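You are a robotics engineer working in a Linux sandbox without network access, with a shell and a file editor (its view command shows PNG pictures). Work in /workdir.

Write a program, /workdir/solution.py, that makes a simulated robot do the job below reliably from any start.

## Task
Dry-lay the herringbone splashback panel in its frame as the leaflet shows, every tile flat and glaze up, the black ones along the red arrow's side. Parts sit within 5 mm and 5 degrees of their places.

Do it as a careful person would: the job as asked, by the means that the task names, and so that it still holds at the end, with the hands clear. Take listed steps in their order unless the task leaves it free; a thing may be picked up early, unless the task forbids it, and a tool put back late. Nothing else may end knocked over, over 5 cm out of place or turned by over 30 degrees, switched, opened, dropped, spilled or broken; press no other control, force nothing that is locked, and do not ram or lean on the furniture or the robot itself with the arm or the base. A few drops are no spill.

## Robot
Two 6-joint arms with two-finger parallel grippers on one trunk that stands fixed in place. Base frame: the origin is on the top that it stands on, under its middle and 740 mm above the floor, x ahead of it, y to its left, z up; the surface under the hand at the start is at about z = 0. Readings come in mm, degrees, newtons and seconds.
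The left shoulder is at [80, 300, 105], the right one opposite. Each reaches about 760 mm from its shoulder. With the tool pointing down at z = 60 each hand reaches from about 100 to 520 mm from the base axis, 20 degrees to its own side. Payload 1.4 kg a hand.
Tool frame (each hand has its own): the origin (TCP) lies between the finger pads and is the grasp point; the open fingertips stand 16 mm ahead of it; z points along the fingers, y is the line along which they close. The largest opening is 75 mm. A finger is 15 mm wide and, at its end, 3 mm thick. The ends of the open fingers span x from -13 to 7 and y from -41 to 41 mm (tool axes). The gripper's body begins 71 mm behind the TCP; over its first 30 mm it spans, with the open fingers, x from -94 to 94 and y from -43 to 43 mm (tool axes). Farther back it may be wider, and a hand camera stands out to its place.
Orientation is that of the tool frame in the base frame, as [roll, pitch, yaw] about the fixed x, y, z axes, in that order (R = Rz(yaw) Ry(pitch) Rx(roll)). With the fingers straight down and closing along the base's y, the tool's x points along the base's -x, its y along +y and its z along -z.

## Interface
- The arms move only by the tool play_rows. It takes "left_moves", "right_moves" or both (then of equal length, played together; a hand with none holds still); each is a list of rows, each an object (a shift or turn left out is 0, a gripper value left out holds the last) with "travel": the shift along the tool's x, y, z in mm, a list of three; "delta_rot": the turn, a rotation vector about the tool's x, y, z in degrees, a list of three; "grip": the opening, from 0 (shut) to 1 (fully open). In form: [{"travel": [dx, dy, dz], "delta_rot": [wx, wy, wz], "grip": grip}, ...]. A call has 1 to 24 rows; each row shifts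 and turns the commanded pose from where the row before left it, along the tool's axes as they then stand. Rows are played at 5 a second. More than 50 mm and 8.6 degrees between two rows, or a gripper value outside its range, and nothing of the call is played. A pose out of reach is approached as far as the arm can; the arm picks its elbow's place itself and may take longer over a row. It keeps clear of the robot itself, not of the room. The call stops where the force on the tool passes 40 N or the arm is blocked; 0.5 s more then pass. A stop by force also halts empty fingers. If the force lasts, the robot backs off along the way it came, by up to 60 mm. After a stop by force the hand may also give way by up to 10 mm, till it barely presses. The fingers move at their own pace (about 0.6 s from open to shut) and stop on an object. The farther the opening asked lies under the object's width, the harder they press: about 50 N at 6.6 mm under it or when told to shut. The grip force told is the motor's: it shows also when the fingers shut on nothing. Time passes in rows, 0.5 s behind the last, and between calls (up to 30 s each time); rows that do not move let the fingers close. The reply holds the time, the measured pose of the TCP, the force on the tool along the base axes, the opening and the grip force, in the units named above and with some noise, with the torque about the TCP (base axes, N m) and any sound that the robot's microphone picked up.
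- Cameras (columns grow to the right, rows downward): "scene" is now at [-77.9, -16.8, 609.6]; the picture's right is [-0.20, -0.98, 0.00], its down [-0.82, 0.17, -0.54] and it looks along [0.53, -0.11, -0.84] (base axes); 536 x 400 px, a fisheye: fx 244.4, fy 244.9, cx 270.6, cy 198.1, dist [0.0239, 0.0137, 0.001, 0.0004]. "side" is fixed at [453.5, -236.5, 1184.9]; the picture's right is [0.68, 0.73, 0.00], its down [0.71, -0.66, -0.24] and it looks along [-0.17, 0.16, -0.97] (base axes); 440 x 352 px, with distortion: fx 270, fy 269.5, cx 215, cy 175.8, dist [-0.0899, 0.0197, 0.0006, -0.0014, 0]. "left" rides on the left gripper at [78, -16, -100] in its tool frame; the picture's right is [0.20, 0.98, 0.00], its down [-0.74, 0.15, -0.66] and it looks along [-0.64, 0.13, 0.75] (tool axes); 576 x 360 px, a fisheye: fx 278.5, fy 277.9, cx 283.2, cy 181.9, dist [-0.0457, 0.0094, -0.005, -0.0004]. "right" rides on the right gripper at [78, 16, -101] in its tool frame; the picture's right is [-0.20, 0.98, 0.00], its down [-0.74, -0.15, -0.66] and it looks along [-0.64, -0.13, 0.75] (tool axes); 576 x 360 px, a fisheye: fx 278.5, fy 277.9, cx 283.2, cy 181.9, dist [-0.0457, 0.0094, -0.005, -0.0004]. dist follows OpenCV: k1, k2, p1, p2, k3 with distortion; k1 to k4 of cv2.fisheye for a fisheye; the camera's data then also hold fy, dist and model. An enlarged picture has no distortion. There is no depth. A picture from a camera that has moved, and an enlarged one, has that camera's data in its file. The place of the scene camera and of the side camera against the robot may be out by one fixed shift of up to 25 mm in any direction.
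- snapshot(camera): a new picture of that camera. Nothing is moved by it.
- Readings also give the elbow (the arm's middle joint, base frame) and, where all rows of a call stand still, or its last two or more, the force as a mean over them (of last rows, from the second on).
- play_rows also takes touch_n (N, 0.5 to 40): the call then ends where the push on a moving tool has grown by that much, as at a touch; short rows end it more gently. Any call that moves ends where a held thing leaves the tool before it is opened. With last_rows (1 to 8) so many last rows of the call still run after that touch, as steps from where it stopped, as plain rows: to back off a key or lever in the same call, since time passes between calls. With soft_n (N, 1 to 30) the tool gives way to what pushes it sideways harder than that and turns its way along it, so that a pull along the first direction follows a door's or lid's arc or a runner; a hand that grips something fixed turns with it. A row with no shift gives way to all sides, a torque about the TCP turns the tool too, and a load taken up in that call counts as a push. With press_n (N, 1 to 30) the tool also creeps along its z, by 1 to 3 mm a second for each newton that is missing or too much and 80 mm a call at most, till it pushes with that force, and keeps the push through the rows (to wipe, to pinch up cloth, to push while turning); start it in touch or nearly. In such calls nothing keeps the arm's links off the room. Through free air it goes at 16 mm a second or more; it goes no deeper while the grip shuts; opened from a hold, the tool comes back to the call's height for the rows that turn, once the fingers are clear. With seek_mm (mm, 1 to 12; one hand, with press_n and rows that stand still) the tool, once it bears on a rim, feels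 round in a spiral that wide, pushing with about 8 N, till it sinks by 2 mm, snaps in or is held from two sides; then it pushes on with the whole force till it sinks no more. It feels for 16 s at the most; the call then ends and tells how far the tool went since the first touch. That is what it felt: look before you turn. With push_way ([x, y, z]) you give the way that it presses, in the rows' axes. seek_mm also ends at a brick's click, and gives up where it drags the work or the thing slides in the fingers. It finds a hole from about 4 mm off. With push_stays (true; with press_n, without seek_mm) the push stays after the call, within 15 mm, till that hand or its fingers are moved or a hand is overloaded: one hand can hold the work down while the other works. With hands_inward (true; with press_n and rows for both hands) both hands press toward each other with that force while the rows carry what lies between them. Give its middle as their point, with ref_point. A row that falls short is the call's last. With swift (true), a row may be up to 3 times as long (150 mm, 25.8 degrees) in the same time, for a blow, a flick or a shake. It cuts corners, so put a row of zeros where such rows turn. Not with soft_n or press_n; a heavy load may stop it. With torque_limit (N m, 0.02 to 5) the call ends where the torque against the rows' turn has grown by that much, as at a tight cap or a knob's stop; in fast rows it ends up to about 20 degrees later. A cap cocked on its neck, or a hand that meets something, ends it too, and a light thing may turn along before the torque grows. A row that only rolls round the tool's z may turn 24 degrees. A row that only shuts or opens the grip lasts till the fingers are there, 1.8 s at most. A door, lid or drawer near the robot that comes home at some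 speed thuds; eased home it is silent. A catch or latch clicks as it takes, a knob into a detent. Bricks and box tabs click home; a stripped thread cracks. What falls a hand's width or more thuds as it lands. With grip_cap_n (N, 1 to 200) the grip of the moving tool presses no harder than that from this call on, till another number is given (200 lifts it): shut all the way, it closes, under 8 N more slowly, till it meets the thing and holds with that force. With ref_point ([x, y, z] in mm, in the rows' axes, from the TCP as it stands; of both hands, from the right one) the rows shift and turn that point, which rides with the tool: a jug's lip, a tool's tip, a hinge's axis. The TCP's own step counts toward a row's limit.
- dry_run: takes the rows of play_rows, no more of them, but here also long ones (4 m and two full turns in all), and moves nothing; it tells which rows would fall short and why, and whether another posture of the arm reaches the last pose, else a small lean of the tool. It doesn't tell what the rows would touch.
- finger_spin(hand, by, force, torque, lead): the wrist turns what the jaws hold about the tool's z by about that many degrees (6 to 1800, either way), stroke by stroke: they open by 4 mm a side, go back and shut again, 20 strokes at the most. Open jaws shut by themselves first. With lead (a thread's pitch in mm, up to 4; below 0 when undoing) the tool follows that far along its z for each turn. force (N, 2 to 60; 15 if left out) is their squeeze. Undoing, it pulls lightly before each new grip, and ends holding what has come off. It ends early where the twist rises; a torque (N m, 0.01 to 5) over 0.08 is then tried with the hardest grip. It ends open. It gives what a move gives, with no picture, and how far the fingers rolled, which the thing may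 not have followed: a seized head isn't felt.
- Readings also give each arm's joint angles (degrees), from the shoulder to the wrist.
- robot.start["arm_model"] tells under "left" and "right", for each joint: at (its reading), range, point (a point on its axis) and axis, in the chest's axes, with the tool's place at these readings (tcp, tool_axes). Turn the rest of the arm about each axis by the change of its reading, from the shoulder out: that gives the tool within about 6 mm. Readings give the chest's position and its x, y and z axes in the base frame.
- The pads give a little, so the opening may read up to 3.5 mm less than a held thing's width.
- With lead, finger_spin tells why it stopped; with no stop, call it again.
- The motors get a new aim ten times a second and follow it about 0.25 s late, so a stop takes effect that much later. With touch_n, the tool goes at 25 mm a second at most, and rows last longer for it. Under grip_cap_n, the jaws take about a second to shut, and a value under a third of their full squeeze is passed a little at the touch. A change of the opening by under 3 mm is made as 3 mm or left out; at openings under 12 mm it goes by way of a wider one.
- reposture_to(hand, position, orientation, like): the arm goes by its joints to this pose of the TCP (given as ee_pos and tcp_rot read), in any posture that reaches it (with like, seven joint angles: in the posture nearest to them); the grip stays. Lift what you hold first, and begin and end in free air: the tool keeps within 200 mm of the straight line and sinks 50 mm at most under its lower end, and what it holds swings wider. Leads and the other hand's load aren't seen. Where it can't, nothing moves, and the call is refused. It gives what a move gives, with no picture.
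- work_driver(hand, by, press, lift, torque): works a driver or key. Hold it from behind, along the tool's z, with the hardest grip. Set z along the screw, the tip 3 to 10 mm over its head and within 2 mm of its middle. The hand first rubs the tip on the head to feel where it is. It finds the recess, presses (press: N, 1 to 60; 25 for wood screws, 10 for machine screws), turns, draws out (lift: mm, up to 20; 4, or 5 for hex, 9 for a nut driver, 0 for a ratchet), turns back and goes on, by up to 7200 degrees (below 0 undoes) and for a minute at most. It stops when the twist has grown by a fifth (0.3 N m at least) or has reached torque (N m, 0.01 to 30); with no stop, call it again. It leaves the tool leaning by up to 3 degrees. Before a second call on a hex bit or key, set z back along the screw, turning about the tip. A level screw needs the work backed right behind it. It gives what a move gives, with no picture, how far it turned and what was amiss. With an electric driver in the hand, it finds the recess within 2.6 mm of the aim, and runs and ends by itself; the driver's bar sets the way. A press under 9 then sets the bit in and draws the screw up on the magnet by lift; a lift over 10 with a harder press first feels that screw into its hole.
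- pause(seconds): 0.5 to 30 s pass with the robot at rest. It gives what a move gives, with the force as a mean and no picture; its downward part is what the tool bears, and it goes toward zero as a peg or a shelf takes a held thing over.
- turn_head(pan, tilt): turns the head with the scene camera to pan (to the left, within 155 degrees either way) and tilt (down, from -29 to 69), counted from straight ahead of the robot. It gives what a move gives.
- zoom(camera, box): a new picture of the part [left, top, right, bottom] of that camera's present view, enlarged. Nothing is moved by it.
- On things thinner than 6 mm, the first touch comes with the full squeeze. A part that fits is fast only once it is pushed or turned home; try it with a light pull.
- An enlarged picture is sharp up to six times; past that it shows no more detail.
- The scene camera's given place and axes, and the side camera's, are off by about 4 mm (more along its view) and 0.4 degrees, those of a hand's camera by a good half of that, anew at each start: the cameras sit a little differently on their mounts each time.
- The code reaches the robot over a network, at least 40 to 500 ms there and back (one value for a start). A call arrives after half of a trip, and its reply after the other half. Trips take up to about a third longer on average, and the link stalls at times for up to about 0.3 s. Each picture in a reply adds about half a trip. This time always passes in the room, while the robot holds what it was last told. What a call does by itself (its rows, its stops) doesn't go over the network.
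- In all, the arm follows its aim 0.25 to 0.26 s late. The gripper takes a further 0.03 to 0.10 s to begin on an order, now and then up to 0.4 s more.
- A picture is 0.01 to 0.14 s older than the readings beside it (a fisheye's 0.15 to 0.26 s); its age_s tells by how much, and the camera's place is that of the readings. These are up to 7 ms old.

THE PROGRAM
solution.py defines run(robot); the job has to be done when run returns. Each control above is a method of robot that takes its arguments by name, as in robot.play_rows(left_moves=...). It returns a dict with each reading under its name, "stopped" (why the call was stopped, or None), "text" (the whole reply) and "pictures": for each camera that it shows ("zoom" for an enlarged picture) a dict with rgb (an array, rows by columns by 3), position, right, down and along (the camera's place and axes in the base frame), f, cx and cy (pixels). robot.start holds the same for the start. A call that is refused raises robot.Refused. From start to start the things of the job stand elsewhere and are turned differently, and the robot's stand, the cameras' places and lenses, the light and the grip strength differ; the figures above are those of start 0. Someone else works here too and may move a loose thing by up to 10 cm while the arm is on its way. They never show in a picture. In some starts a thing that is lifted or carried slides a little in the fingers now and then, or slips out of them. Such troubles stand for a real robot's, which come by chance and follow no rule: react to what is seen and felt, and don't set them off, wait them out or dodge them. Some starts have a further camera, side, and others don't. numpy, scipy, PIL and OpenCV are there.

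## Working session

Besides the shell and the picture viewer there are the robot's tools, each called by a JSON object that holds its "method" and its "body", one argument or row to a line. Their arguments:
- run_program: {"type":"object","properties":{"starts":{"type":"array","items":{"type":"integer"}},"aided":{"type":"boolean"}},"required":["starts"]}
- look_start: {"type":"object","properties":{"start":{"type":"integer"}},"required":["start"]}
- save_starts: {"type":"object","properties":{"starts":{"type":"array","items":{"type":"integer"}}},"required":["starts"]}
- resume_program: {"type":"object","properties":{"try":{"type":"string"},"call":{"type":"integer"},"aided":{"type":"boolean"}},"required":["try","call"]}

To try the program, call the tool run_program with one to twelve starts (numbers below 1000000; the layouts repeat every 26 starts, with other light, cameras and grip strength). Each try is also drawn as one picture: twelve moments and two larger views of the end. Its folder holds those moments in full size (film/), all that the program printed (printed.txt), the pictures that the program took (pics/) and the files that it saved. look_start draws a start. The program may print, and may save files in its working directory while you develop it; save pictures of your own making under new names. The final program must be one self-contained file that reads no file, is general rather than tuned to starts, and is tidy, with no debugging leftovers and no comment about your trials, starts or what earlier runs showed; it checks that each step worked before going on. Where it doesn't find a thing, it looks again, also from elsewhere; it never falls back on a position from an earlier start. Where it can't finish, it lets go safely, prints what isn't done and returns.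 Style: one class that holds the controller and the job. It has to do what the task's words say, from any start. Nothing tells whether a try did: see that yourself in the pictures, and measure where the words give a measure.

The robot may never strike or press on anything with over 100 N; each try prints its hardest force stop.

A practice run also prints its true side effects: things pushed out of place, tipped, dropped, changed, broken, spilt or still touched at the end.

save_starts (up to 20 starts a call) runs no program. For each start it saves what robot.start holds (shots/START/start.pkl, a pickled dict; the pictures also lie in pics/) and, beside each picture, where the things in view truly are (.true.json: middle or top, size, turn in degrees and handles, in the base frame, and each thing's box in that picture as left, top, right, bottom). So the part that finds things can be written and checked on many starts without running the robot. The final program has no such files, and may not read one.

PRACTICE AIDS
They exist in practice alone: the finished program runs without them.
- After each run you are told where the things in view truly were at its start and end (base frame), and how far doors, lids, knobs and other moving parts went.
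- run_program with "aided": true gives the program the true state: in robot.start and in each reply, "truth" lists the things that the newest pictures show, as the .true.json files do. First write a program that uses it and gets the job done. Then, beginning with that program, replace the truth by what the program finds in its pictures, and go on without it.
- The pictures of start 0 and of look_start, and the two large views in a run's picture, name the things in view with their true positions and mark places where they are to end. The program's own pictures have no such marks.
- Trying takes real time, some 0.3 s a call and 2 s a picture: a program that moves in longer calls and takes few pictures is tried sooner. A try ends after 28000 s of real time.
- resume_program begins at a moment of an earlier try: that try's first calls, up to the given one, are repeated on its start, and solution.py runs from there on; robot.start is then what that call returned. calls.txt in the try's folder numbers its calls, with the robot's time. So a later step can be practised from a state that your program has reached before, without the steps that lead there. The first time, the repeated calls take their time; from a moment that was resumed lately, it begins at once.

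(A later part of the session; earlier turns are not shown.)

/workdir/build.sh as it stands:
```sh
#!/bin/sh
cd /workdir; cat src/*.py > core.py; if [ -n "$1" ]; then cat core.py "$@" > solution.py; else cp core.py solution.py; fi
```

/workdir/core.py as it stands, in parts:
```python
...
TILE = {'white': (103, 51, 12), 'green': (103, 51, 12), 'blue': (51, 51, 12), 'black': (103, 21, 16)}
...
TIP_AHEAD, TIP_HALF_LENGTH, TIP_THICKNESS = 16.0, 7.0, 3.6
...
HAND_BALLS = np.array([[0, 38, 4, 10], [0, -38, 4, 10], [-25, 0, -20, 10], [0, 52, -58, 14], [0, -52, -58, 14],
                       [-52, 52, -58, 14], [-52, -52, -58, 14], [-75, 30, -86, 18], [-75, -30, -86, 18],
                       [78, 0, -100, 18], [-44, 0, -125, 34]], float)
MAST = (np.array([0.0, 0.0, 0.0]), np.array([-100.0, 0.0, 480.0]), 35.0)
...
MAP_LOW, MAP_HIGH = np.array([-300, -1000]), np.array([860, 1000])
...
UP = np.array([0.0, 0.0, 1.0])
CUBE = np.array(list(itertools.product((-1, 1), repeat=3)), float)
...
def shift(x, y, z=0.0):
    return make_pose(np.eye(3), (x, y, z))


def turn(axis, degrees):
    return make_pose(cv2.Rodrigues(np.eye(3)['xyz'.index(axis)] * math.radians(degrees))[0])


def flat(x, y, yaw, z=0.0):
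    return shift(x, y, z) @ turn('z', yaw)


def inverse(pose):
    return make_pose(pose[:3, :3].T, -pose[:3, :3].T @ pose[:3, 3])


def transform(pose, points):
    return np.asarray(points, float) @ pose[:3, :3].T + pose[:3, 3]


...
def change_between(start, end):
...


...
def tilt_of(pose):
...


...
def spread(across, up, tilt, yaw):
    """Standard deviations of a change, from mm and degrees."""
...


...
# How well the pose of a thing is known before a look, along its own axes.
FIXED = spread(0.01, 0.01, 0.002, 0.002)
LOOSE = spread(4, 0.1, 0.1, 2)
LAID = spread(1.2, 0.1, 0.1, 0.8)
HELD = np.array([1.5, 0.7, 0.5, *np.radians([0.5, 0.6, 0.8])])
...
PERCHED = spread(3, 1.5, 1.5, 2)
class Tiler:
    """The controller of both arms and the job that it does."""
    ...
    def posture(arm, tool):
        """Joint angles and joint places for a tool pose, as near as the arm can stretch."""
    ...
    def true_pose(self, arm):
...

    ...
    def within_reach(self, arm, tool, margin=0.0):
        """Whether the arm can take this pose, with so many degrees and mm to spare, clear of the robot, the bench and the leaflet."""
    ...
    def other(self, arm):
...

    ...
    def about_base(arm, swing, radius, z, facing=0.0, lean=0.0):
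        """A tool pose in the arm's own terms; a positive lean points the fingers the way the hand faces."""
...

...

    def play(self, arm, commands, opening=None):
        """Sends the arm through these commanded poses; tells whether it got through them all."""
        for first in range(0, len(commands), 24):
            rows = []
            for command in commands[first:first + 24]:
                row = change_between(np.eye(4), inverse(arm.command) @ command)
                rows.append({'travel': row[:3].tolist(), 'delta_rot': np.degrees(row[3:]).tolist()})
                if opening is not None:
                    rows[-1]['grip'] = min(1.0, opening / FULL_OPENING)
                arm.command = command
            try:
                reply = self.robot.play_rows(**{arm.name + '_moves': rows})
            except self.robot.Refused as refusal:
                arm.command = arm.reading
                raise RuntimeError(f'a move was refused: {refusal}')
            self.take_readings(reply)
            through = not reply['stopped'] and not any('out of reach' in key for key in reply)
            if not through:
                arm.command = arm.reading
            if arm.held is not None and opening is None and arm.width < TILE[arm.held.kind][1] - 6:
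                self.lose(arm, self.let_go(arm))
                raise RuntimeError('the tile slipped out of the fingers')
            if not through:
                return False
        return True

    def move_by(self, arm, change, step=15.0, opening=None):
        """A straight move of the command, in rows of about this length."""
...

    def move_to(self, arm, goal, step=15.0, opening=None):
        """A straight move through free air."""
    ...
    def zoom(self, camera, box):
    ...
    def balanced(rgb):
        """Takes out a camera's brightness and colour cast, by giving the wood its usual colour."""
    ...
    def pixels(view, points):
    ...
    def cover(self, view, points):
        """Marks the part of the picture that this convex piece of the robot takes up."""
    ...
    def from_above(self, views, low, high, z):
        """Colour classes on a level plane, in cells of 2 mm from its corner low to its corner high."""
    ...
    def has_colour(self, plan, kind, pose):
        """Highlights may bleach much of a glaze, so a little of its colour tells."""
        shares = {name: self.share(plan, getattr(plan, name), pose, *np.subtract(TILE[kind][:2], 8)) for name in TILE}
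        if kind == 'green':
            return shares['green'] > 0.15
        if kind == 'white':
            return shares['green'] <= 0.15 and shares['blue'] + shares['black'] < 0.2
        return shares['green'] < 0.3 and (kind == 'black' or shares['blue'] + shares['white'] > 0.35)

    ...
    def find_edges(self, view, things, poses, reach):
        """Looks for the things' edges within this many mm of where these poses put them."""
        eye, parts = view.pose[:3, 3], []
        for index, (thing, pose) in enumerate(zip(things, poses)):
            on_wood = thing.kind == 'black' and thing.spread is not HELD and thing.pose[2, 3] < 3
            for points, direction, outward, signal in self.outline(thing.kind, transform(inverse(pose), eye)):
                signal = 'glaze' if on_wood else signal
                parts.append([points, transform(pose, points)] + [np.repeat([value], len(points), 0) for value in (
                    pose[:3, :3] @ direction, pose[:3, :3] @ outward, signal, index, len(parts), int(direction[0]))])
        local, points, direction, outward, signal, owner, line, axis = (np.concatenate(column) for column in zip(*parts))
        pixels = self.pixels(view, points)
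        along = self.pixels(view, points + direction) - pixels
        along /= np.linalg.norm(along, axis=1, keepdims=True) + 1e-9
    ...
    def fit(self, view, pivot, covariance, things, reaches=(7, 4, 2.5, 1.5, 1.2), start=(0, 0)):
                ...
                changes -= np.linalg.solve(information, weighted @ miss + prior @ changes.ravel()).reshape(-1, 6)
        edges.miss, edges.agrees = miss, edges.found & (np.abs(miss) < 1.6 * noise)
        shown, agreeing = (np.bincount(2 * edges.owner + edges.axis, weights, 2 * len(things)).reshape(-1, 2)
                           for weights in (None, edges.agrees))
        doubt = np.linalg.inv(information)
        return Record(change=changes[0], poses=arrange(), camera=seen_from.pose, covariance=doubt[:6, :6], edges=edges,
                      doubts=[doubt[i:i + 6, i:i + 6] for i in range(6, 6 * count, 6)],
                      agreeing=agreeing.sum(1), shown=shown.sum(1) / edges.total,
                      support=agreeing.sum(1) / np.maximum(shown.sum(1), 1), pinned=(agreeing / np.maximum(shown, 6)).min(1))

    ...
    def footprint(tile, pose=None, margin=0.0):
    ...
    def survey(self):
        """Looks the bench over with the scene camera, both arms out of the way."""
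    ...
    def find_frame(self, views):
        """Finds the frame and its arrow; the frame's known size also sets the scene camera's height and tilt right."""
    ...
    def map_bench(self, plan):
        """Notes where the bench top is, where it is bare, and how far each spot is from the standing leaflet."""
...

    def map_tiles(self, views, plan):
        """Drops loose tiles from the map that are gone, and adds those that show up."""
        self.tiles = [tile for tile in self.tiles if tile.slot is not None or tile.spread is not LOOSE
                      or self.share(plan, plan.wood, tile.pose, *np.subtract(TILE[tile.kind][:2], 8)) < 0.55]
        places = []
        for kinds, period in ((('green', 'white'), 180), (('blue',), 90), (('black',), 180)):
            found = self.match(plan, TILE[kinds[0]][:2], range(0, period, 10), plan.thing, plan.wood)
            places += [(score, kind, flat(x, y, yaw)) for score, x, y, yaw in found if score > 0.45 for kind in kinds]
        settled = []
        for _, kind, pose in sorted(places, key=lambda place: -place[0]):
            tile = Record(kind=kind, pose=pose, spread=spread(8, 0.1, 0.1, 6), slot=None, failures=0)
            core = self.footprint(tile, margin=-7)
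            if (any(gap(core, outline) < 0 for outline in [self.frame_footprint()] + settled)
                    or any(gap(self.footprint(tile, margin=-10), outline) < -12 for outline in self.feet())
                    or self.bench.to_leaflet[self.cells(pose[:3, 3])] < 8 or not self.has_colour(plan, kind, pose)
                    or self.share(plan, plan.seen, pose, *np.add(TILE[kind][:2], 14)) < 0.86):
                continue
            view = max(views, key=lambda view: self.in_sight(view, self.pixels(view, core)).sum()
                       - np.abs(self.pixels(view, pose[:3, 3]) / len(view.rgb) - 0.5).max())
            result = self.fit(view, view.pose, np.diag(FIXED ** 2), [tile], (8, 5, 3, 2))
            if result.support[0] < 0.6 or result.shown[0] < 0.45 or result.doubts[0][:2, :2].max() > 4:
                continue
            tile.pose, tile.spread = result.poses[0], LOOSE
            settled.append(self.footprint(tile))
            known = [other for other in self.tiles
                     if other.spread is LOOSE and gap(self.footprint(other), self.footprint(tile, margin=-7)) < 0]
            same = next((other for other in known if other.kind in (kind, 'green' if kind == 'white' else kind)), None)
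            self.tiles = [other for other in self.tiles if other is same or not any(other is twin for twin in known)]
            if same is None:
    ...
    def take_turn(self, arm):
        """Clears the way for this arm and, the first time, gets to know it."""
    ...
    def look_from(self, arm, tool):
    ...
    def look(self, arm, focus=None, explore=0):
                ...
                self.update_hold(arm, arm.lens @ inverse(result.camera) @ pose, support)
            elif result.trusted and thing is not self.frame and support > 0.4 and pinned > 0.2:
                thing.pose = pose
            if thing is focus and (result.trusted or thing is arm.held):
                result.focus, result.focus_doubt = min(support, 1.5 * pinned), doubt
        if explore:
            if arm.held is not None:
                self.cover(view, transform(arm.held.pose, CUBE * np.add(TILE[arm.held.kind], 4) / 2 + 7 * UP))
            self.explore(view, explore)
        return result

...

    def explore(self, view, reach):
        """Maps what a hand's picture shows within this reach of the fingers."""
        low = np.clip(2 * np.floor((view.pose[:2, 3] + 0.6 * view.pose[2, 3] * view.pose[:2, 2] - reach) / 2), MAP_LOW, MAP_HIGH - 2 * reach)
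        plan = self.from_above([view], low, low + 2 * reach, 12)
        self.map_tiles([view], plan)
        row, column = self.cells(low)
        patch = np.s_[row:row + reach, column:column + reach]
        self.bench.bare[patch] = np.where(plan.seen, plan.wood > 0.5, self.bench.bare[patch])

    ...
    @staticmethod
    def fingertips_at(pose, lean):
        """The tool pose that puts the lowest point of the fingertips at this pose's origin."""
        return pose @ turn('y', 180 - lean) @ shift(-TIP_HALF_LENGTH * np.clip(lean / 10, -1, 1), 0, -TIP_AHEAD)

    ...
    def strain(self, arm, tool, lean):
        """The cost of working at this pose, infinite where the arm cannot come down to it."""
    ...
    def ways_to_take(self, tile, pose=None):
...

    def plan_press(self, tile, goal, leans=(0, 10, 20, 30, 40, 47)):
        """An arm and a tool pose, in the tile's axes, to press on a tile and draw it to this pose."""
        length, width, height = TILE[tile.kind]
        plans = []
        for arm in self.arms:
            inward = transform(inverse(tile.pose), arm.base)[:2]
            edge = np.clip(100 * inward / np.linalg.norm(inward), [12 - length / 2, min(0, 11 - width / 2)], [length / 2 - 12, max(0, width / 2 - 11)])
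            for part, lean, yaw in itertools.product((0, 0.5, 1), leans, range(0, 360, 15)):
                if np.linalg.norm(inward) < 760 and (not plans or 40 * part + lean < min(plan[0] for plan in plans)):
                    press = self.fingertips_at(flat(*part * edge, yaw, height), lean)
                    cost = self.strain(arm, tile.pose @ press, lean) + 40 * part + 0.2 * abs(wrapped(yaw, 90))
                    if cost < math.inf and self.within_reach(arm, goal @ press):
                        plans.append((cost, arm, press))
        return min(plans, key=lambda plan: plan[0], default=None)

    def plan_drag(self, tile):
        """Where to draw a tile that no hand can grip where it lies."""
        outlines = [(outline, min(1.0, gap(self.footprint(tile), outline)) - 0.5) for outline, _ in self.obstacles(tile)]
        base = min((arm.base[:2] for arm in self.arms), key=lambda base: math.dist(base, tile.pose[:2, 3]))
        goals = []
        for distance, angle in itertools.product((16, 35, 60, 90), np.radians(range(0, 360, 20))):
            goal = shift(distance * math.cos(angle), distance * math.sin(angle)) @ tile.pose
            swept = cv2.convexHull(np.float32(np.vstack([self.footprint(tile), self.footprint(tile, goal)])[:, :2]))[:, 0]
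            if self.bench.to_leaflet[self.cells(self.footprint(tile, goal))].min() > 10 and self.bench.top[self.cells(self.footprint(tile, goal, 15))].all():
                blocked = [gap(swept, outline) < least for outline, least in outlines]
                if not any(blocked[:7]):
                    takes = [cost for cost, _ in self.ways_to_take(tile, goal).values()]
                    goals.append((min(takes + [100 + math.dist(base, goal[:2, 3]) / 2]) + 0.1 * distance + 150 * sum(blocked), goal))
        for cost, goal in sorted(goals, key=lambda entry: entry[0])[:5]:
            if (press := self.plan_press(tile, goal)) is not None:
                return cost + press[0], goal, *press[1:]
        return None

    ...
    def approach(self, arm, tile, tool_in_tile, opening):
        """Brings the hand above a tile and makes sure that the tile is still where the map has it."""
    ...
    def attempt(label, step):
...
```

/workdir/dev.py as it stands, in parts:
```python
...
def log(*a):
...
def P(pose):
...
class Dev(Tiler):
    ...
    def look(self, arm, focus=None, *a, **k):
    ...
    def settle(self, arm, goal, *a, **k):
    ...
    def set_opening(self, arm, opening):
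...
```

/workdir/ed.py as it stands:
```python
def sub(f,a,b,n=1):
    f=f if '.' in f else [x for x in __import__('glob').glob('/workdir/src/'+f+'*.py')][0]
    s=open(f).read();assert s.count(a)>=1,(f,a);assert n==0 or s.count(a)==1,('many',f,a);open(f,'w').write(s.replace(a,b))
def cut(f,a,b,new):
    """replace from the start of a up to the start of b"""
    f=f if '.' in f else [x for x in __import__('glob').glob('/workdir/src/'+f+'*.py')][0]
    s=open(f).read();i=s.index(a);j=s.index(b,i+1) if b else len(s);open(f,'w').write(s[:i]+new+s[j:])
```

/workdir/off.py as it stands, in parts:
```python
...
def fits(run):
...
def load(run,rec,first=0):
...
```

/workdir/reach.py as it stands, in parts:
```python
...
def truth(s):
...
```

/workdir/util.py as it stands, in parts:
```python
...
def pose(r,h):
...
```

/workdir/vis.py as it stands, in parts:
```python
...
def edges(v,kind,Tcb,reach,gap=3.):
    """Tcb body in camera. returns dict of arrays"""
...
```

View /workdir/pics/z.png

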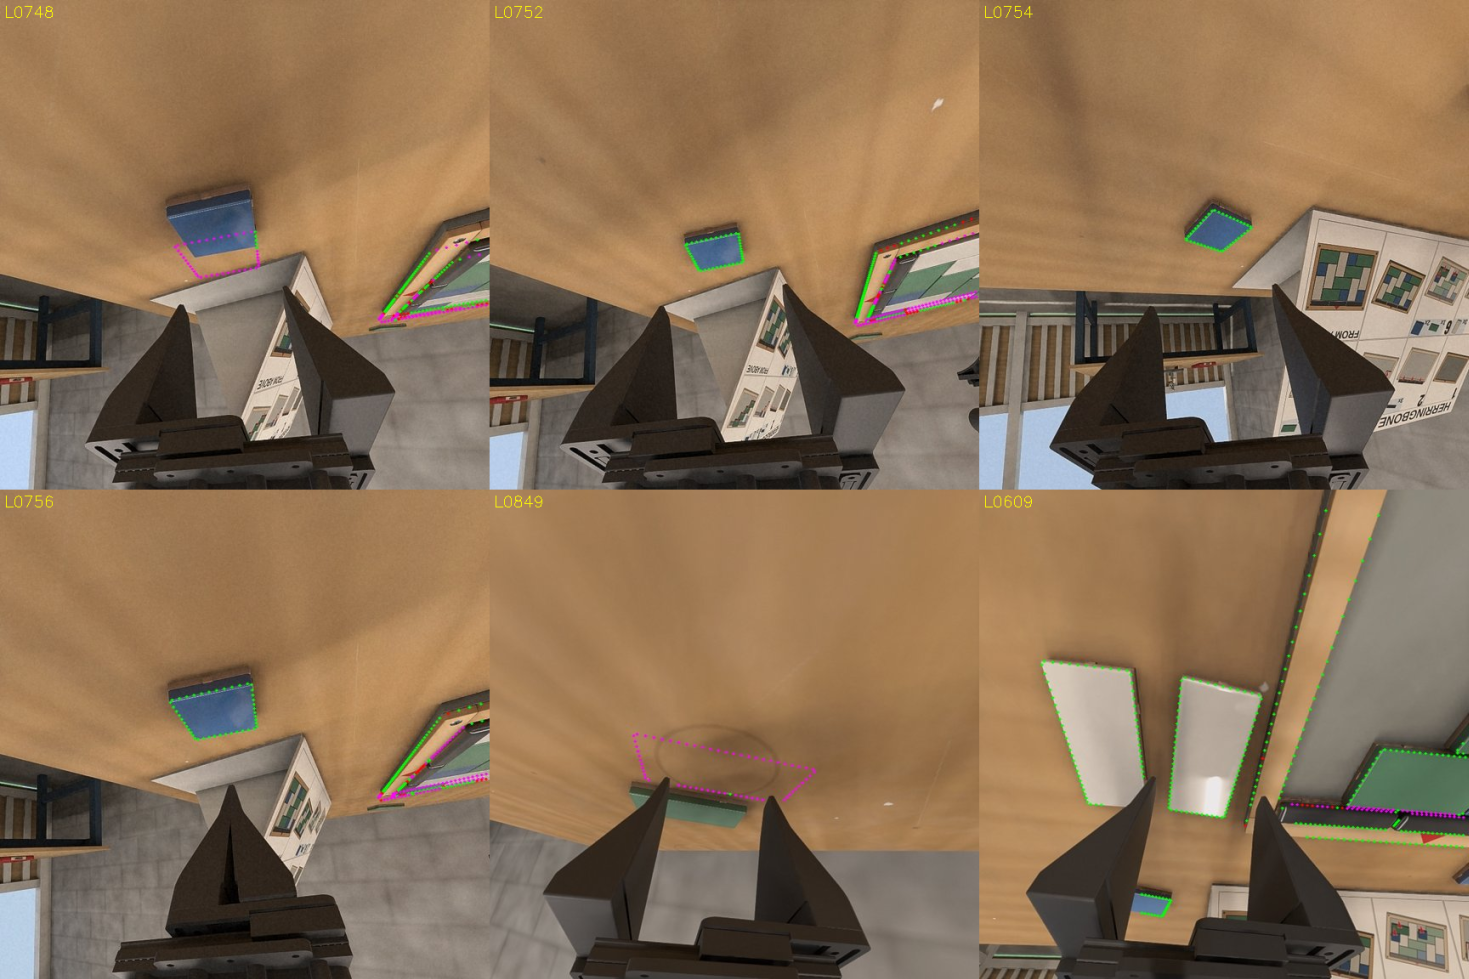

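```bash
cd /workdir && cat > t13.py <<'E'
from off import *
F=fits('021_start1')
for n in sorted(F):
    if 600<n<650:
        rec=F[n][-1]
        print(n,[ (x.kind,x.pose[:2,3].round()) for x in rec[3] if x.kind!='frame' and x.pose[1,3]<100])
for S in ('0605','0620','0647'):
    st,_=pickle.load(open(f'runs/021_start1/S{S}.pkl','rb'));print(S,[(x.kind,x.pose[:2,3].round()) for x in st['tiles'] if x.slot is None])
E
python3 t13.py; python3 tile.py 3 0.85 runs/021_start1/L0622.jpg runs/021_start1/L0627.jpg
```

```text
603 [('blue', array([549.,  18.])), ('white', array([325.,   9.])), ('white', array([329.,  81.]))]
609 [('blue', array([549.,  18.])), ('white', array([327.,   9.])), ('white', array([329.,  82.]))]
611 [('blue', array([547.,  19.])), ('white', array([330.,  82.])), ('blue', array([301.,   9.]))]
614 [('blue', array([547.,  20.])), ('white', array([330.,  82.])), ('blue', array([302.,   9.]))]
617 [('blue', array([547.,  20.])), ('white', array([328.,  82.])), ('blue', array([301.,   9.]))]
622 [('blue', array([301.,   9.]))]
623 [('blue', array([301.,   9.]))]
625 [('blue', array([547.,  20.])), ('blue', array([301.,   9.]))]
627 [('blue', array([302.,  10.]))]
631 [('black', array([328.,  24.]))]
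634 [('black', array([328.,  25.]))]
638 [('black', array([328.,  24.]))]
643 [('black', array([326.,  26.]))]
647 [('black', array([326.,  26.]))]
0605 [('blue', array([549.,  18.])), ('blue', array([438., 426.])), ('green', array([342., 796.])), ('white', array([327.,   9.])), ('white', array([329.,  82.]))]
0620 [('blue', array([547.,  20.])), ('blue', array([438., 426.])), ('green', array([342., 796.])), ('blue', array([301.,   9.]))]
0647 [('blue', array([547.,  20.])), ('blue', array([438., 426.])), ('green', array([342., 796.])), ('black', array([326.,  26.]))]
```

```bash
cd /workdir && cat > e3.py <<'E'
from ed import *
sub('a',"LOOSE = spread(4, 0.1, 0.1, 2)\nLAID = spread(1.2, 0.1, 0.1, 0.8)","LOOSE = spread(4, 0.005, 0.005, 2)\nLAID = spread(1.2, 0.005, 0.005, 0.8)")
sub('a',"FIXED = spread(0.01, 0.01, 0.002, 0.002)","FIXED = spread(0.002, 0.002, 0.0005, 0.0005)")
sub('d',"spread=spread(8, 0.1, 0.1, 6), slot","spread=spread(8, 0.005, 0.005, 6), slot")
sub('c',"""        for index, (thing, pose) in enumerate(zip(things, poses)):
            start = transform""","""        # Far off and at a grazing angle, the edges of the frame and the panel run into each other.
        crowded = np.array([thing.kind == 'frame' or thing.spread is LAID for thing in things])[owner]
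        shown &= ~crowded | (np.linalg.norm(points - eye, axis=1) < np.maximum(190, 3 * (eye[2] - points[:, 2])))
        for index, (thing, pose) in enumerate(zip(things, poses)):
            start = transform""")
sub('c',"""support=agreeing.sum(1) / np.maximum(shown.sum(1), 1), pinned=(agreeing / np.maximum(shown, 6)).min(1))""",
"""support=agreeing.sum(1) / np.maximum(shown.sum(1), 1), pinned=(agreeing / np.maximum(shown, 6)).min(1),
                      sides=[np.sum(np.bincount(edges.line, edges.agrees & (edges.owner == i)) >= 3) for i in range(len(things))])""")
sub('d',"if result.support[0] < 0.6 or result.shown[0] < 0.45 or result.doubts[0][:2, :2].max() > 4:","if result.support[0] < 0.6 or result.sides[0] < (3 if kind == 'black' else 4):")
sub('c',"return shares['green'] < 0.3 and (kind == 'black' or shares['blue'] + shares['white'] > 0.35)","return shares['green'] < 0.3 and (shares['black'] + shares['blue'] > 0.15 if kind == 'black' else shares['blue'] + shares['white'] > 0.35)")
E
python3 e3.py; ./build.sh dev.py; cat > t14.py <<'E'
from core import *
import pickle,time,sys,glob,json
from reach import truth
np.set_printoptions(precision=0,suppress=True,linewidth=200)
class R: pass
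def check(t,s,name):
    tr=truth(s);out=[];used=set()
    for x in t.tiles:
        i,m=min(enumerate(tr),key=lambda k:math.dist(k[1]['centre'][:2],x.pose[:2,3]))
        if math.dist(m['centre'][:2],x.pose[:2,3])<35 and x.kind in m['name']: used.add(i)
        else: out.append(f'+{x.kind}{x.pose[:2,3]}')
    print(name,len(t.tiles),*out,*['-'+m['name'][:12]+str(m['centre'][:2]) for i,m in enumerate(tr) if i not in used])
for d in sorted(glob.glob('runs/013_start*')):
    s=int(d.split('start')[1])
    D=pickle.load(open(f'{d}/data.pkl','rb'));r=R();r.start=D['start'];t=Tiler(r)
    rd,vs=D['sets'][0]
    for v in vs: v.rgb=t.balanced(v.rgb.astype('f4'));t.cover(v, np.vstack([MAST[0] + 30 * CUBE, MAST[1] + 8 * CUBE]))
    t.scene_view=lambda p,h: Record(**vars(min(vs,key=lambda v:np.abs(t.pixels(v,p)-268).max())))
    t.find_frame(vs);plan=t.from_above(vs,MAP_LOW,MAP_HIGH,12);t.map_bench(plan);t.map_tiles(vs,plan)
    check(t,s,d)
E
python3 t14.py; cp core.py core_new.py; cat src_ctx3/*.py > core.py; python3 t14.py; cp core_new.py core.py
```

```text
runs/013_start10 13 +green[  87. -115.] -black pencil[480.0, -162.0] -black pencil[239.0, -460.0] -white tile[301.0, -726.0] -white tile[86.0, -498.0]
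runs/013_start13 13 +green[ 122. -137.] -black pencil[447.0, -680.0] -white tile[242.0, -719.0] -white tile[245.0, -572.0] -white tile[126.0, -424.0]
runs/013_start22 10 -black pencil[268.0, 735.0] -green tile[312.0, 629.0] -green tile[316.0, 557.0] -green tile[276.0, 838.0] -green tile[145.0, 717.0] -square blue [384.0, 771.0]
runs/013_start24 14 +green[509. 378.] -black pencil[87.0, -150.0] -green tile[465.0, 726.0] -white tile[-125.0, 38.0]
runs/013_start3 13 +green[140. -81.] -square blue [354.0, -703.0] -white tile[78.0, -541.0] -white tile[228.0, -668.0] -white tile[220.0, -522.0]
runs/013_start6 13 +green[  84. -108.] -black pencil[276.0, -653.0] -white tile[169.0, -691.0] -white tile[102.0, -490.0] -white tile[237.0, -502.0]
runs/013_start10 14 +green[  87. -115.] +black[ 104. -754.] -black pencil[239.0, -460.0] -white tile[128.0, -754.0] -white tile[301.0, -726.0] -white tile[86.0, -498.0]
runs/013_start13 14 +green[ 122. -137.] -white tile[242.0, -719.0] -white tile[245.0, -572.0] -white tile[126.0, -424.0]
runs/013_start22 10 -black pencil[268.0, 735.0] -green tile[312.0, 629.0] -green tile[316.0, 557.0] -green tile[276.0, 838.0] -green tile[145.0, 717.0] -square blue [384.0, 771.0]
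runs/013_start24 15 +green[509. 378.] -black pencil[87.0, -150.0] -white tile[-125.0, 38.0]
runs/013_start3 14 +green[140. -81.] +blue[  70. -551.] -square blue [354.0, -703.0] -white tile[78.0, -541.0] -white tile[228.0, -668.0] -white tile[220.0, -522.0]
runs/013_start6 13 +green[  84. -108.] -black pencil[276.0, -653.0] -white tile[169.0, -691.0] -white tile[102.0, -490.0] -white tile[237.0, -502.0]
```

```bash
cd /workdir && cat > e4.py <<'E'
from ed import *
sub('d',"def map_tiles(self, views, plan):\n        \"\"\"Drops loose tiles from the map that are gone, and adds those that show up.\"\"\"\n        self.tiles = [tile for tile in self.tiles if tile.slot is not None or tile.spread is not LOOSE\n",
"def map_tiles(self, views, plan, confirmed=()):\n        \"\"\"Drops loose tiles from the map that are gone, and adds those that show up.\"\"\"\n        self.tiles = [tile for tile in self.tiles if tile.pose[2, 3] > 3 or any(tile is other for other in confirmed)\n")
sub('d',"        settled = []\n","        settled = [self.footprint(tile) for tile in self.tiles if tile.spread is PERCHED] + [self.footprint(tile) for tile in confirmed]\n")
sub('d',"self.explore(view, explore)","self.explore(view, explore, [thing for thing, support, sides in zip(things, result.support, result.sides)\n                                         if thing.spread is LOOSE and result.trusted and support > 0.6 and sides > 2])")
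sub('d',"def explore(self, view, reach):","def explore(self, view, reach, confirmed):")
sub('d',"self.map_tiles([view], plan)","self.map_tiles([view], plan, confirmed)")
sub('e','''    def fingertips_at(pose, lean):
        """The tool pose that puts the lowest point of the fingertips at this pose's origin."""
        return pose @ turn('y', 180 - lean) @ shift(-TIP_HALF_LENGTH * np.clip(lean / 10, -1, 1), 0, -TIP_AHEAD)''','''    def fingertips_at(pose, lean, roll=0):
        """The tool pose that puts the lowest point of the fingertips at this pose's origin."""
        corner = TIP_HALF_LENGTH * np.clip(lean * math.cos(math.radians(roll)) / 10, -1, 1)
        return pose @ turn('y', 180 - lean) @ turn('z', roll) @ shift(-corner, 0, -TIP_AHEAD)''')
cut('e',"    def plan_press(self","    def plan_drag",'''    def plan_press(self, tile, goal):
        """An arm and a tool pose, in the tile's axes, to press on a tile and draw it to this pose. On its side, the hand reaches farthest."""
        length, width, height = TILE[tile.kind]
        limit = np.maximum(0, [length / 2 - 12, width / 2 - 11])
        manners = [(0, 0, 0), (0, 0, 90), (0, 0, -90), (0, 0, 45), (0, 0, -45)] + [
            (lean, roll, aside) for lean in (12, 24, 34, 42) for roll in (0, 90, -90) for aside in (0, 25, -25)]
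        plans = []
        for arm in self.arms:
            outward = -transform(inverse(tile.pose), arm.base)[:2]
            edge = np.clip(-100 * outward / np.linalg.norm(outward), -limit, limit)
            for part, (lean, roll, aside) in itertools.product((0, 0.5, 1), manners):
                press = self.fingertips_at(flat(*part * edge, math.degrees(math.atan2(*outward[::-1])) + aside, height), lean, roll)
                cost = self.strain(arm, tile.pose @ press, lean * (1 if roll else 1.5)) + 40 * part
                if cost < math.inf and self.within_reach(arm, goal @ press):
                    plans.append((cost, arm, press))
        return min(plans, key=lambda plan: plan[0], default=None)

''')
sub('b',"def play(self, arm, commands, opening=None):","def play(self, arm, commands, opening=None, **options):")
sub('b',"play_rows(**{arm.name + '_moves': rows})","play_rows(**{arm.name + '_moves': rows}, **options)")
E
python3 e4.py; cat > x2.py <<'E'
Dev.finish=lambda t:job(t)
def job(t):
    t.survey()
    for arm in t.arms:
        t.take_turn(arm)
        for sw in (-20,20,55):
            t.attempt('x',lambda:t.look_from(arm,t.about_base(arm,arm.side*sw,500,100,0,20)))
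    far=[x for x in t.tiles if not t.ways_to_take(x)]
    log('far',[(x.kind,P(x.pose)) for x in far])
    for k,tile in enumerate(far[:3]):
        t.attempt('drag',lambda:test(t,tile))
        t.attempt('rec',t.recover)
def test(t,tile):
    plan=t.plan_drag(tile)
    if plan is None: log('no plan');return
    cost,goal,arm,press=plan
    def where():
        t.robot.zoom(camera=arm.name,box=[100,0,476,250])
        return [(x['centre'],x['yaw']) for x in t.robot.truth if tile.kind in x['name'] and math.dist(x['centre'][:2],tile.pose[:2,3])<110]
    log('plan',tile.kind,P(tile.pose),P(goal),np.degrees(t.posture(arm,tile.pose@press).angles),tilt_of(press))
    t.approach(arm,tile,press,0)
    start=tile.pose
    way=change_between(start,goal)[:2];length=np.linalg.norm(way);way/=length
    t.move_to(arm, shift(0, 0, 9) @ start @ press, 12)
    t.settle(arm, shift(0, 0, 4) @ start @ press, 2, 2)
    def show(s):
        log(s,'tip',transform(t.true_pose(arm),TIP_AHEAD*UP),'lead',change_between(arm.reading,arm.command)[:3],'F',t.robot.last[arm.name+'_force'],t.robot.last['time'],where())
    show('above')
    n=int(length/4)
    t.play(arm,[arm.command]*4+[shift(*way*4*(i+1))@arm.command for i in range(min(n,20))],press_n=9,push_way=(arm.command[:3,:3].T@-UP).tolist());show('dragged')
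    log(t.robot.last['text'][:700])
    t.move_by(arm,[0,0,0,0,0,0],9);show('still')
    t.move_by(arm,[0,0,20,0,0,0],9);show('up')
    t.move_by(arm,[0,0,20,0,0,0],9);show('up')
    arm.command=arm.reading
    t.set_opening(arm,60);t.look(arm,tile,explore=150)
E
./build.sh dev.py x2.py
```

```text
(no output)
```

{"method": "run_program", "body": {
  "starts": [24,25],
  "aided": true
}}

```text
start 24: the program ran to its end; ended at 132 s after 74 calls; force stops 0; side effects: none; picture: runs/024_start24/film.png
truly, at the start (base frame, mm): black pencil tile middle [442.0, 102.0, 8.0], turned 71.0 degrees; black pencil tile middle [87.0, -150.0, 8.0], turned 20.0 degrees; black pencil tile middle [657.0, 628.0, 8.0], turned -75.0 degrees; square blue tile middle [330.0, -161.0, 6.0], turned -152.0 degrees; white tile middle [190.0, 28.0, 6.0], turned 19.0 degrees; white tile middle [255.0, -77.0, 6.0], turned 16.0 degrees; square blue tile middle [355.0, 4.0, 6.0], turned 56.0 degrees; green tile middle [606.0, 416.0, 6.0], turned -55.0 degrees; green tile middle [556.0, 195.0, 6.0], turned -142.0 degrees; green tile middle [465.0, 726.0, 6.0], turned -44.0 degrees; green tile middle [524.0, 524.0, 6.0], turned -31.0 degrees; white tile middle [-125.0, 38.0, 6.0], turned 147.0 degrees; white tile middle [200.0, -217.0, 6.0], turned 127.0 degrees; white tile middle [44.0, 121.0, 6.0], turned -35.0 degrees; square blue tile middle [746.0, 375.0, 6.0], turned -107.0 degrees; square blue tile middle [618.0, 280.0, 6.0], turned -129.0 degrees
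truly, at the end (base frame, mm): black pencil tile middle [442.0, 102.0, 8.0], turned 71.0 degrees; black pencil tile middle [87.0, -150.0, 8.0], turned 20.0 degrees; black pencil tile middle [657.0, 628.0, 8.0], turned -75.0 degrees; square blue tile middle [330.0, -161.0, 6.0], turned -152.0 degrees; white tile middle [190.0, 28.0, 6.0], turned 19.0 degrees; white tile middle [255.0, -77.0, 6.0], turned 16.0 degrees; square blue tile middle [355.0, 4.0, 6.0], turned 56.0 degrees; green tile middle [610.0, 405.0, 6.0], turned -56.0 degrees; green tile middle [556.0, 195.0, 6.0], turned -142.0 degrees; green tile middle [465.0, 726.0, 6.0], turned -44.0 degrees; green tile middle [524.0, 524.0, 6.0], turned -31.0 degrees; white tile middle [-125.0, 38.0, 6.0], turned 147.0 degrees; white tile middle [200.0, -217.0, 6.0], turned 127.0 degrees; white tile middle [44.0, 121.0, 6.0], turned -35.0 degrees; square blue tile middle [746.0, 375.0, 6.0], turned -107.0 degrees; square blue tile middle [618.0, 280.0, 6.0], turned -129.0 degrees
x: no free way for the right arm
x: no free way for the right arm
x: no free way for the right arm
calls 74 time 131.7 real 98 done 0

start 25: the program ran to its end; ended at 83 s after 56 calls; force stops 0; side effects: none; picture: runs/024_start25/film.png
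truly, at the start (base frame, mm): black pencil tile middle [513.0, -222.0, 8.0], turned -81.0 degrees; black pencil tile middle [259.0, -654.0, 8.0], turned -5.0 degrees; black pencil tile middle [292.0, 54.0, 8.0], turned -178.0 degrees; square blue tile middle [407.0, -749.0, 6.0], turned 124.0 degrees; white tile middle [370.0, -571.0, 6.0], turned -4.0 degrees; white tile middle [369.0, -467.0, 6.0], turned -13.0 degrees; square blue tile middle [479.0, -469.0, 6.0], turned -69.0 degrees; green tile middle [415.0, 228.0, 6.0], turned 15.0 degrees; green tile middle [447.0, 46.0, 6.0], turned 16.0 degrees; green tile middle [100.0, 163.0, 6.0], turned 13.0 degrees; green tile middle [303.0, -11.0, 6.0], turned -178.0 degrees; white tile middle [224.0, -755.0, 6.0], turned 78.0 degrees; white tile middle [655.0, -542.0, 6.0], turned -110.0 degrees; white tile middle [125.0, -463.0, 6.0], turned -140.0 degrees; square blue tile middle [566.0, 99.0, 6.0], turned -86.0 degrees; square blue tile middle [498.0, -110.0, 6.0], turned -81.0 degrees
truly, at the end (base frame, mm): black pencil tile middle [513.0, -222.0, 8.0], turned -81.0 degrees; black pencil tile middle [259.0, -654.0, 8.0], turned -5.0 degrees; black pencil tile middle [292.0, 54.0, 8.0], turned -178.0 degrees; square blue tile middle [407.0, -749.0, 6.0], turned 124.0 degrees; white tile middle [370.0, -571.0, 6.0], turned -4.0 degrees; white tile middle [369.0, -467.0, 6.0], turned -13.0 degrees; square blue tile middle [479.0, -469.0, 6.0], turned -69.0 degrees; green tile middle [415.0, 228.0, 6.0], turned 15.0 degrees; green tile middle [447.0, 46.0, 6.0], turned 16.0 degrees; green tile middle [100.0, 163.0, 6.0], turned 13.0 degrees; green tile middle [303.0, -11.0, 6.0], turned -178.0 degrees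; white tile middle [224.0, -755.0, 6.0], turned 78.0 degrees; white tile middle [657.0, -542.0, 6.0], turned -110.0 degrees; white tile middle [125.0, -463.0, 6.0], turned -140.0 degrees; square blue tile middle [566.0, 99.0, 6.0], turned -86.0 degrees; square blue tile middle [498.0, -110.0, 6.0], turned -81.0 degrees
x: no free way for the left arm
calls 56 time 83.2 real 69 done 0
```

```bash
cd /workdir && for s in 24 25; do awk '/^far/,0' runs/024_start$s/log.txt | cut -c1-600; done
```

```text
far [('green', '(603.2,405.2,0.0|125.2)'), ('blue', '(743.7,364.4,0.0|71.9)'), ('black', '(655.2,617.4,-0.0|104.2)'), ('green', '(452.5,712.8,0.0|135.1)')]
plan green (603.2,405.2,0.0|125.2) (597.1,370.7,0.0|125.2) [  13.7   54.3   48.6   66.    -4.5 -111.8] 168.0
look 36 l tr=1 d[-0.2 4.3 0.6|-1.1 0.1 -0.1] sd[0.9 0.9 0.5] n=367/372 foc=1.00 (605.5,405.6,-0.0|125.2) moved[2.3 0.4 -0.0|-0.0 0.0 -0.0] est-true [ -0.5 -10.4  -0. ] 0.2
settle 37+1 ok=1 miss[0.7 0.6 1.9|-0.2 -0.1 0.1] lead[ 1.4 -1.3 -0.5]
above tip [604.7 405.   14.1] lead [ 1.4 -1.3 -0.5] F [12.5, 2.7, 2.0] 77.4 [([606.0, 416.0, 6.0], -55.0)]
dragged tip [611.6 395.   12.1] lead [-12.1 -21.6   1.7] F [-3.2, 2.9, 6.8] 81.2 [([611.0, 411.0, 6.0], -55.0)]
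time: 81.2
left_ee_pos: [607.3, 395.3, 25.6]
left_tcp_rot: [-161.9, 2.7, -56.0]
left_force: [-3.2, 2.9, 6.8]
left_wrist_torque: [-0.01, 0.02, -0.08]
left_width: 0.0
left_grasp_force: 34.5
left_joint angles: [-11.3, 50.0, 0.0, 57.9, 56.3, 99.3, 111.0]
left_elbow: [278.1, 344.0, 274.9]
right_ee_pos: [138.0, -485.3, 110.7]
right_tcp_rot: [179.5, 1.6, 112.1]
right_force: [1.1, 0.0, 0.3]
right_wrist_torque: [-0.03, 0.02, 0.0]
right_width: 75.0
right_grasp_force: 0.1
right_joint angles: [-67.6, -7.3, 0.0, 114.4, 71.3, 89.5, 0.3]
right_elbow: [55.0, -287.0, 367.1]
left joints allow a turn about the tool's z of: [50.0, 0.0]
chest position: [0.1, -0.1, 105.0]
chest axes: [[1.0, 0.0, 0.0001], [0.0, 1.
still tip [611.6 395.1  12.1] lead [-12.1 -21.7   1.7] F [0.4, 3.2, 5.9] 83.0 [([611.0, 411.0, 6.0], -55.0)]
up tip [601.7 377.   13.6] lead [-2.  -4.8 19.9] F [-8.0, 0.1, 0.7] 85.0 [([610.0, 405.0, 6.0], -56.0)]
up tip [600.3 375.6  24.5] lead [-0.7 -3.6 28.9] F [-2.2, -0.4, -0.8] 87.2 [([610.0, 405.0, 6.0], -56.0)]
opening 60.0 -> 60.5 
look 49 l tr=1 d[-1.4 1.1 -0.6|0.1 0.3 -0.0] sd[1.1 1.  0.4] n=202/223 foc=0.00 (605.5,405.6,-0.0|125.2) moved[0.0 0.0 0.0|0.0 0.0 0.0] est-true [-4.5  0.6 -0. ] 1.2
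no plan
plan black (656.7,617.1,-0.0|105.1) (572.1,586.3,-0.0|105.1) [23.5 62.7 45.6 29.9 -3.  86.6] 137.99999999999997
look 55 l tr=1 d[1.2 1.1 1.2|-0.6 -0.8 0.2] sd[2.3 2.3 1.9] n=70/89 foc=0.00 (652.3,627.0,0.0|104.9) moved[-4.3 9.8 0.0|-0.0 -0.0 -0.2] est-true [-4.7 -1.   0. ] -0.1
look 57 l tr=1 d[0.5 -0.0 -0.4|-0.1 0.2 0.2] sd[2.  2.  1.6] n=58/58 foc=1.00 (654.1,625.7,0.0|104.8) moved[1.8 -1.2 0.0|0.0 -0.0 -0.1] est-true [-2.9 -2.3  0. ] -0.2
settle 58+3 ok=1 miss[-0.9 -0.5 -1.2|-0.3 0.4 0.0] lead[-1.1 -3.5 -3.2]
above tip [655.2 626.3  21.3] lead [-1.1 -3.5 -3.2] F [-10.2, -4.3, 0.5] 113.4 [([657.0, 628.0, 8.0], -75.0)]
dragged tip [617.6 606.7   1.8] lead [-32.7 -18.8  17.2] F [8.3, 4.7, 2.8] 119.8 [([657.0, 628.0, 8.0], -75.0)]
time: 119.8
left_ee_pos: [615.5, 605.0, 14.8]
left_tcp_rot: [125.4, -4.7, 114.8]
left_force: [8.3, 4.7, 2.8]
left_wrist_torque: [0.05, -0.05, 0.03]
left_width: 0.0
left_grasp_force: 38.2
left_joint angles: [-23.9, 49.0, 0.0, 85.3, -9.0, 93.5, -93.2]
left_elbow: [260.1, 388.9, 278.0]
right_ee_pos: [137.8, -485.0, 110.6]
right_tcp_rot: [179.5, 1.5, 112.1]
right_force: [0.4, -0.2, -1.2]
right_wrist_torque: [-0.04, -0.03, 0.0]
right_width: 75.0
right_grasp_force: 0.0
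right_joint angles: [-67.6, -7.3, 0.0, 114.5, 71.3, 89.5, 0.3]
right_elbow: [55.0, -287.0, 367.1]
left joints allow a turn about the tool's z of: [20.0, -210.0]
chest position: [0.1, -0.1, 105.0]
chest axes: [[1.0, 0.0, 0.0001], [0.
still tip [617.7 606.2   1.1] lead [-32.8 -18.3  17.9] F [3.7, 3.2, 4.2] 121.5 [([657.0, 628.0, 8.0], -75.0)]
up tip [609.2 601.8   2.4] lead [-24.8 -14.6  36.1] F [3.3, 1.3, 1.9] 123.5 [([657.0, 628.0, 8.0], -75.0)]
up tip [600.5 597.3   3.7] lead [-16.6 -10.7  54.3] F [8.3, 4.5, -0.6] 125.6 [([657.0, 628.0, 8.0], -75.0)]
opening 60.0 -> 59.5 
look 72 l tr=1 d[1.3 1.2 0.6|-0.2 -0.3 -0.0] sd[2.2 2.  0.9] n=62/62 foc=1.00 (652.3,623.4,0.0|104.3) moved[-1.9 -2.3 -0.0|0.0 0.0 -0.5] est-true [-4.7 -4.6  0. ] -0.7
frame (330.6,224.3,-0.0|-45.2)
far [('white', '(655.8,-540.9,-0.0|70.0)')]
plan white (655.8,-540.9,-0.0|70.0) (571.2,-510.1,-0.0|70.0) [-31.4  66.4  38.2  38.8 -22.2  63. ] 138.0
look 39 r tr=1 d[-1.4 -0.7 -1.2|0.5 0.2 -0.1] sd[2.4 2.4 0.8] n=51/51 foc=1.00 (658.3,-539.7,0.0|69.9) moved[2.5 1.2 0.0|-0.0 0.0 -0.1] est-true [3.3 2.3 0. ] -0.1
settle 40+3 ok=1 miss[-1.6 0.4 1.7|-0.1 0.3 0.3] lead[-1.7  1.4 -0.8]
above tip [ 660.  -540.1   14.4] lead [-1.7  1.4 -0.8] F [-10.4, 6.3, -0.6] 70.1 [([655.0, -542.0, 6.0], -110.0)]
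dragged tip [ 626.1 -529.4   -0.7] lead [-41.2  15.7  16.6] F [5.9, -2.8, 5.9] 75.6 [([657.0, -542.0, 6.0], -110.0)]
time: 75.6
left_ee_pos: [139.1, 476.1, 110.6]
left_tcp_rot: [-179.0, -1.9, -113.8]
left_force: [-0.2, 0.1, 0.1]
left_wrist_torque: [-0.01, 0.01, -0.02]
left_width: 74.9
left_grasp_force: 0.1
left_joint angles: [-66.6, -5.8, 0.0, 113.8, 73.9, 89.0, -0.4]
left_elbow: [57.0, 293.9, 368.0]
right_ee_pos: [608.1, -531.3, 12.7]
right_tcp_rot: [124.8, 6.4, 93.8]
right_force: [5.9, -2.8, 5.9]
right_wrist_torque: [0.01, -0.09, 0.0]
right_width: 0.0
right_grasp_force: 39.3
right_joint angles: [-33.4, 48.5, 0.0, 84.0, -3.2, 63.5, 62.1]
right_elbow: [242.1, -420.0, 279.9]
right joints allow a turn about the tool's z of: [50.0, -180.0]
chest position: [-0.1, 0.0, 105.2]
chest axes: [[1.0, 0.0, 0.0001], [0
still tip [ 626.  -529.3   -0.9] lead [-41.2  15.6  16.8] F [5.8, -1.4, 5.6] 76.5 [([657.0, -542.0, 6.0], -110.0)]
up tip [ 616.5 -526.5    0.8] lead [-32.3  12.9  34.5] F [7.5, -3.9, 3.1] 77.8 [([657.0, -542.0, 6.0], -110.0)]
up tip [ 605.4 -522.7    1.3] lead [-21.9   9.3  53.4] F [4.0, -0.7, 1.8] 79.0 [([657.0, -542.0, 6.0], -110.0)]
opening 60.0 -> 59.7 
look 54 r tr=1 d[0.4 1.6 2.3|0.5 -0.5 0.2] sd[2.6 2.5 0.7] n=70/70 foc=1.00 (657.5,-543.1,-0.0|70.2) moved[-0.7 -3.4 -0.0|-0.0 -0.0 0.4] est-true [ 0.5 -1.1 -0. ] 0.2
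frame (322.7,-250.2,-0.0|0.0)
```

```bash
cd /workdir; grep -h -A9 "^ *nudge" runs/021_start1/log.txt runs/018_start18/log.txt | grep -v settle | cut -c1-30,75-230 | head -50
cat > t11.py <<'E'
import pickle,numpy as np
import core
from core import *
core.HAND_BALLS[:7,1]*=0.3
start=pickle.load(open('shots/0/start.pkl','rb'));t=Tiler(Record(start=start));arm=t.arms[0]
for lean in (0,12,24,34,42,48,54,58):
    row=[]
    for roll in (0,45,90,110):
      for aside in (0,25):
        best=0
        for r in range(400,790,2):
            tool=t.fingertips_at(flat(*arm.base[:2],0)@flat(r,0,aside,3),lean,roll)
            if t.strain(arm,tool,lean)<999:best=r
        row.append(best)
    print(lean,row)
E
python3 t11.py
```

```text
  nudge 448 black(365.7,199.8,
    drag 448 left black(365.7,9,194.5,9.4|-90.0)
      look 450 l tr=1 d[1.4 0.77 foc=0.75 (365.9,199.8,9.4|-89.7) moved[0.1 0.1 0.0|-0.0 -0.0 0.3] est-true [-9.1  1.8  0.4] 0.3 off[-0.1 5.3 0.0|0.0 -0.0 0.2]
    inspect 460 left black(364
      look 461 l tr=1 d[1.1 0.428 foc=0.88 (365.3,193.9,9.4|-89.9) moved[1.2 1.1 0.0|0.0 -0.0 -0.2] est-true [-8.7 -1.1  0.4] 0.1 off[-0.6 -0.6 0.0|0.0 -0.0 0.1]
    -> 9
=== 461 t=577 green tile (colu
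pick 461 left green(213.1,617.
  look 463 l tr=1 d[0.7 -1.2 -8 foc=1.00 (212.9,620.3,0.0|16.4) moved[-0.1 2.5 0.0|-0.0 -0.0 0.1] est-true [-9.1 -1.7  0. ] 0.4
--
nudge 680 green(174.4,401.6,9.
  drag 680 left green(174.4,404.1,9.4|90.0)
    look 682 l tr=1 d[-0.4 -0.413 foc=0.82 (174.6,401.9,9.4|90.0) moved[0.3 0.4 -0.0|-0.0 0.0 -0.0] est-true [-8.4 -2.1  0.4] 0.0 off[1.9 -0.4 -0.0|-0.1 0.0 -0.0]
  inspect 695 left green(172.6
    look 696 l tr=1 d[-0.3 0.33 foc=0.89 (174.7,402.0,9.6|90.1 t0.7) moved[2.2 -1.9 0.2|-0.6 0.2 0.1] est-true [-8.3 -1.9  0.6] 0.1 off[1.9 -0.3 0.2|-0.6 0.2 0.0]
  -> 13
=== 696 t=887 blue tile (colum
nudge 696 white(199.8,273.3,9.
  drag 696 left white(199.8,27.8,9.4|1.4)
    look 699 l tr=1 d[-1.1 -2.725 foc=1.00 (199.7,272.4,9.4|1.3) moved[-0.1 -0.9 -0.0|0.0 0.0 -0.1] est-true [-8.3 -1.6  0.4] 0.3 off[0.8 0.0 -0.0|0.0 0.0 1.3]
  inspect 713 left white(198.5
    look 714 l tr=1 d[0.0 -0.762 foc=1.00 (199.7,271.9,8.8|1.4) moved[1.2 2.9 -0.6|-0.2 -0.1 0.0] est-true [-8.4 -2.  -0.2] 0.4 off[0.8 -0.4 -0.6|-0.2 -0.1 1.3]
  -> 14
=== 714 t=910 blue tile (colum
pick 714 left blue(438.1,426.0
  look 716 l tr=1 d[-0.0 -1.5 foc=1.00 (438.3,424.6,0.0|6.7) moved[0.2 -1.4 -0.0|-0.0 -0.0 -0.6] est-true [-8.7 -1.4  0. ] 0.7
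0 [442, 446, 456, 444, 486, 468, 502, 482]
12 [502, 502, 518, 500, 554, 528, 570, 544]
24 [560, 554, 574, 550, 612, 578, 626, 596]
34 [608, 598, 622, 592, 658, 620, 672, 636]
42 [646, 632, 660, 626, 692, 650, 0, 0]
48 [0, 0, 686, 650, 0, 0, 0, 0]
54 [0, 0, 0, 0, 0, 0, 0, 0]
58 [0, 0, 0, 0, 0, 0, 0, 0]
```

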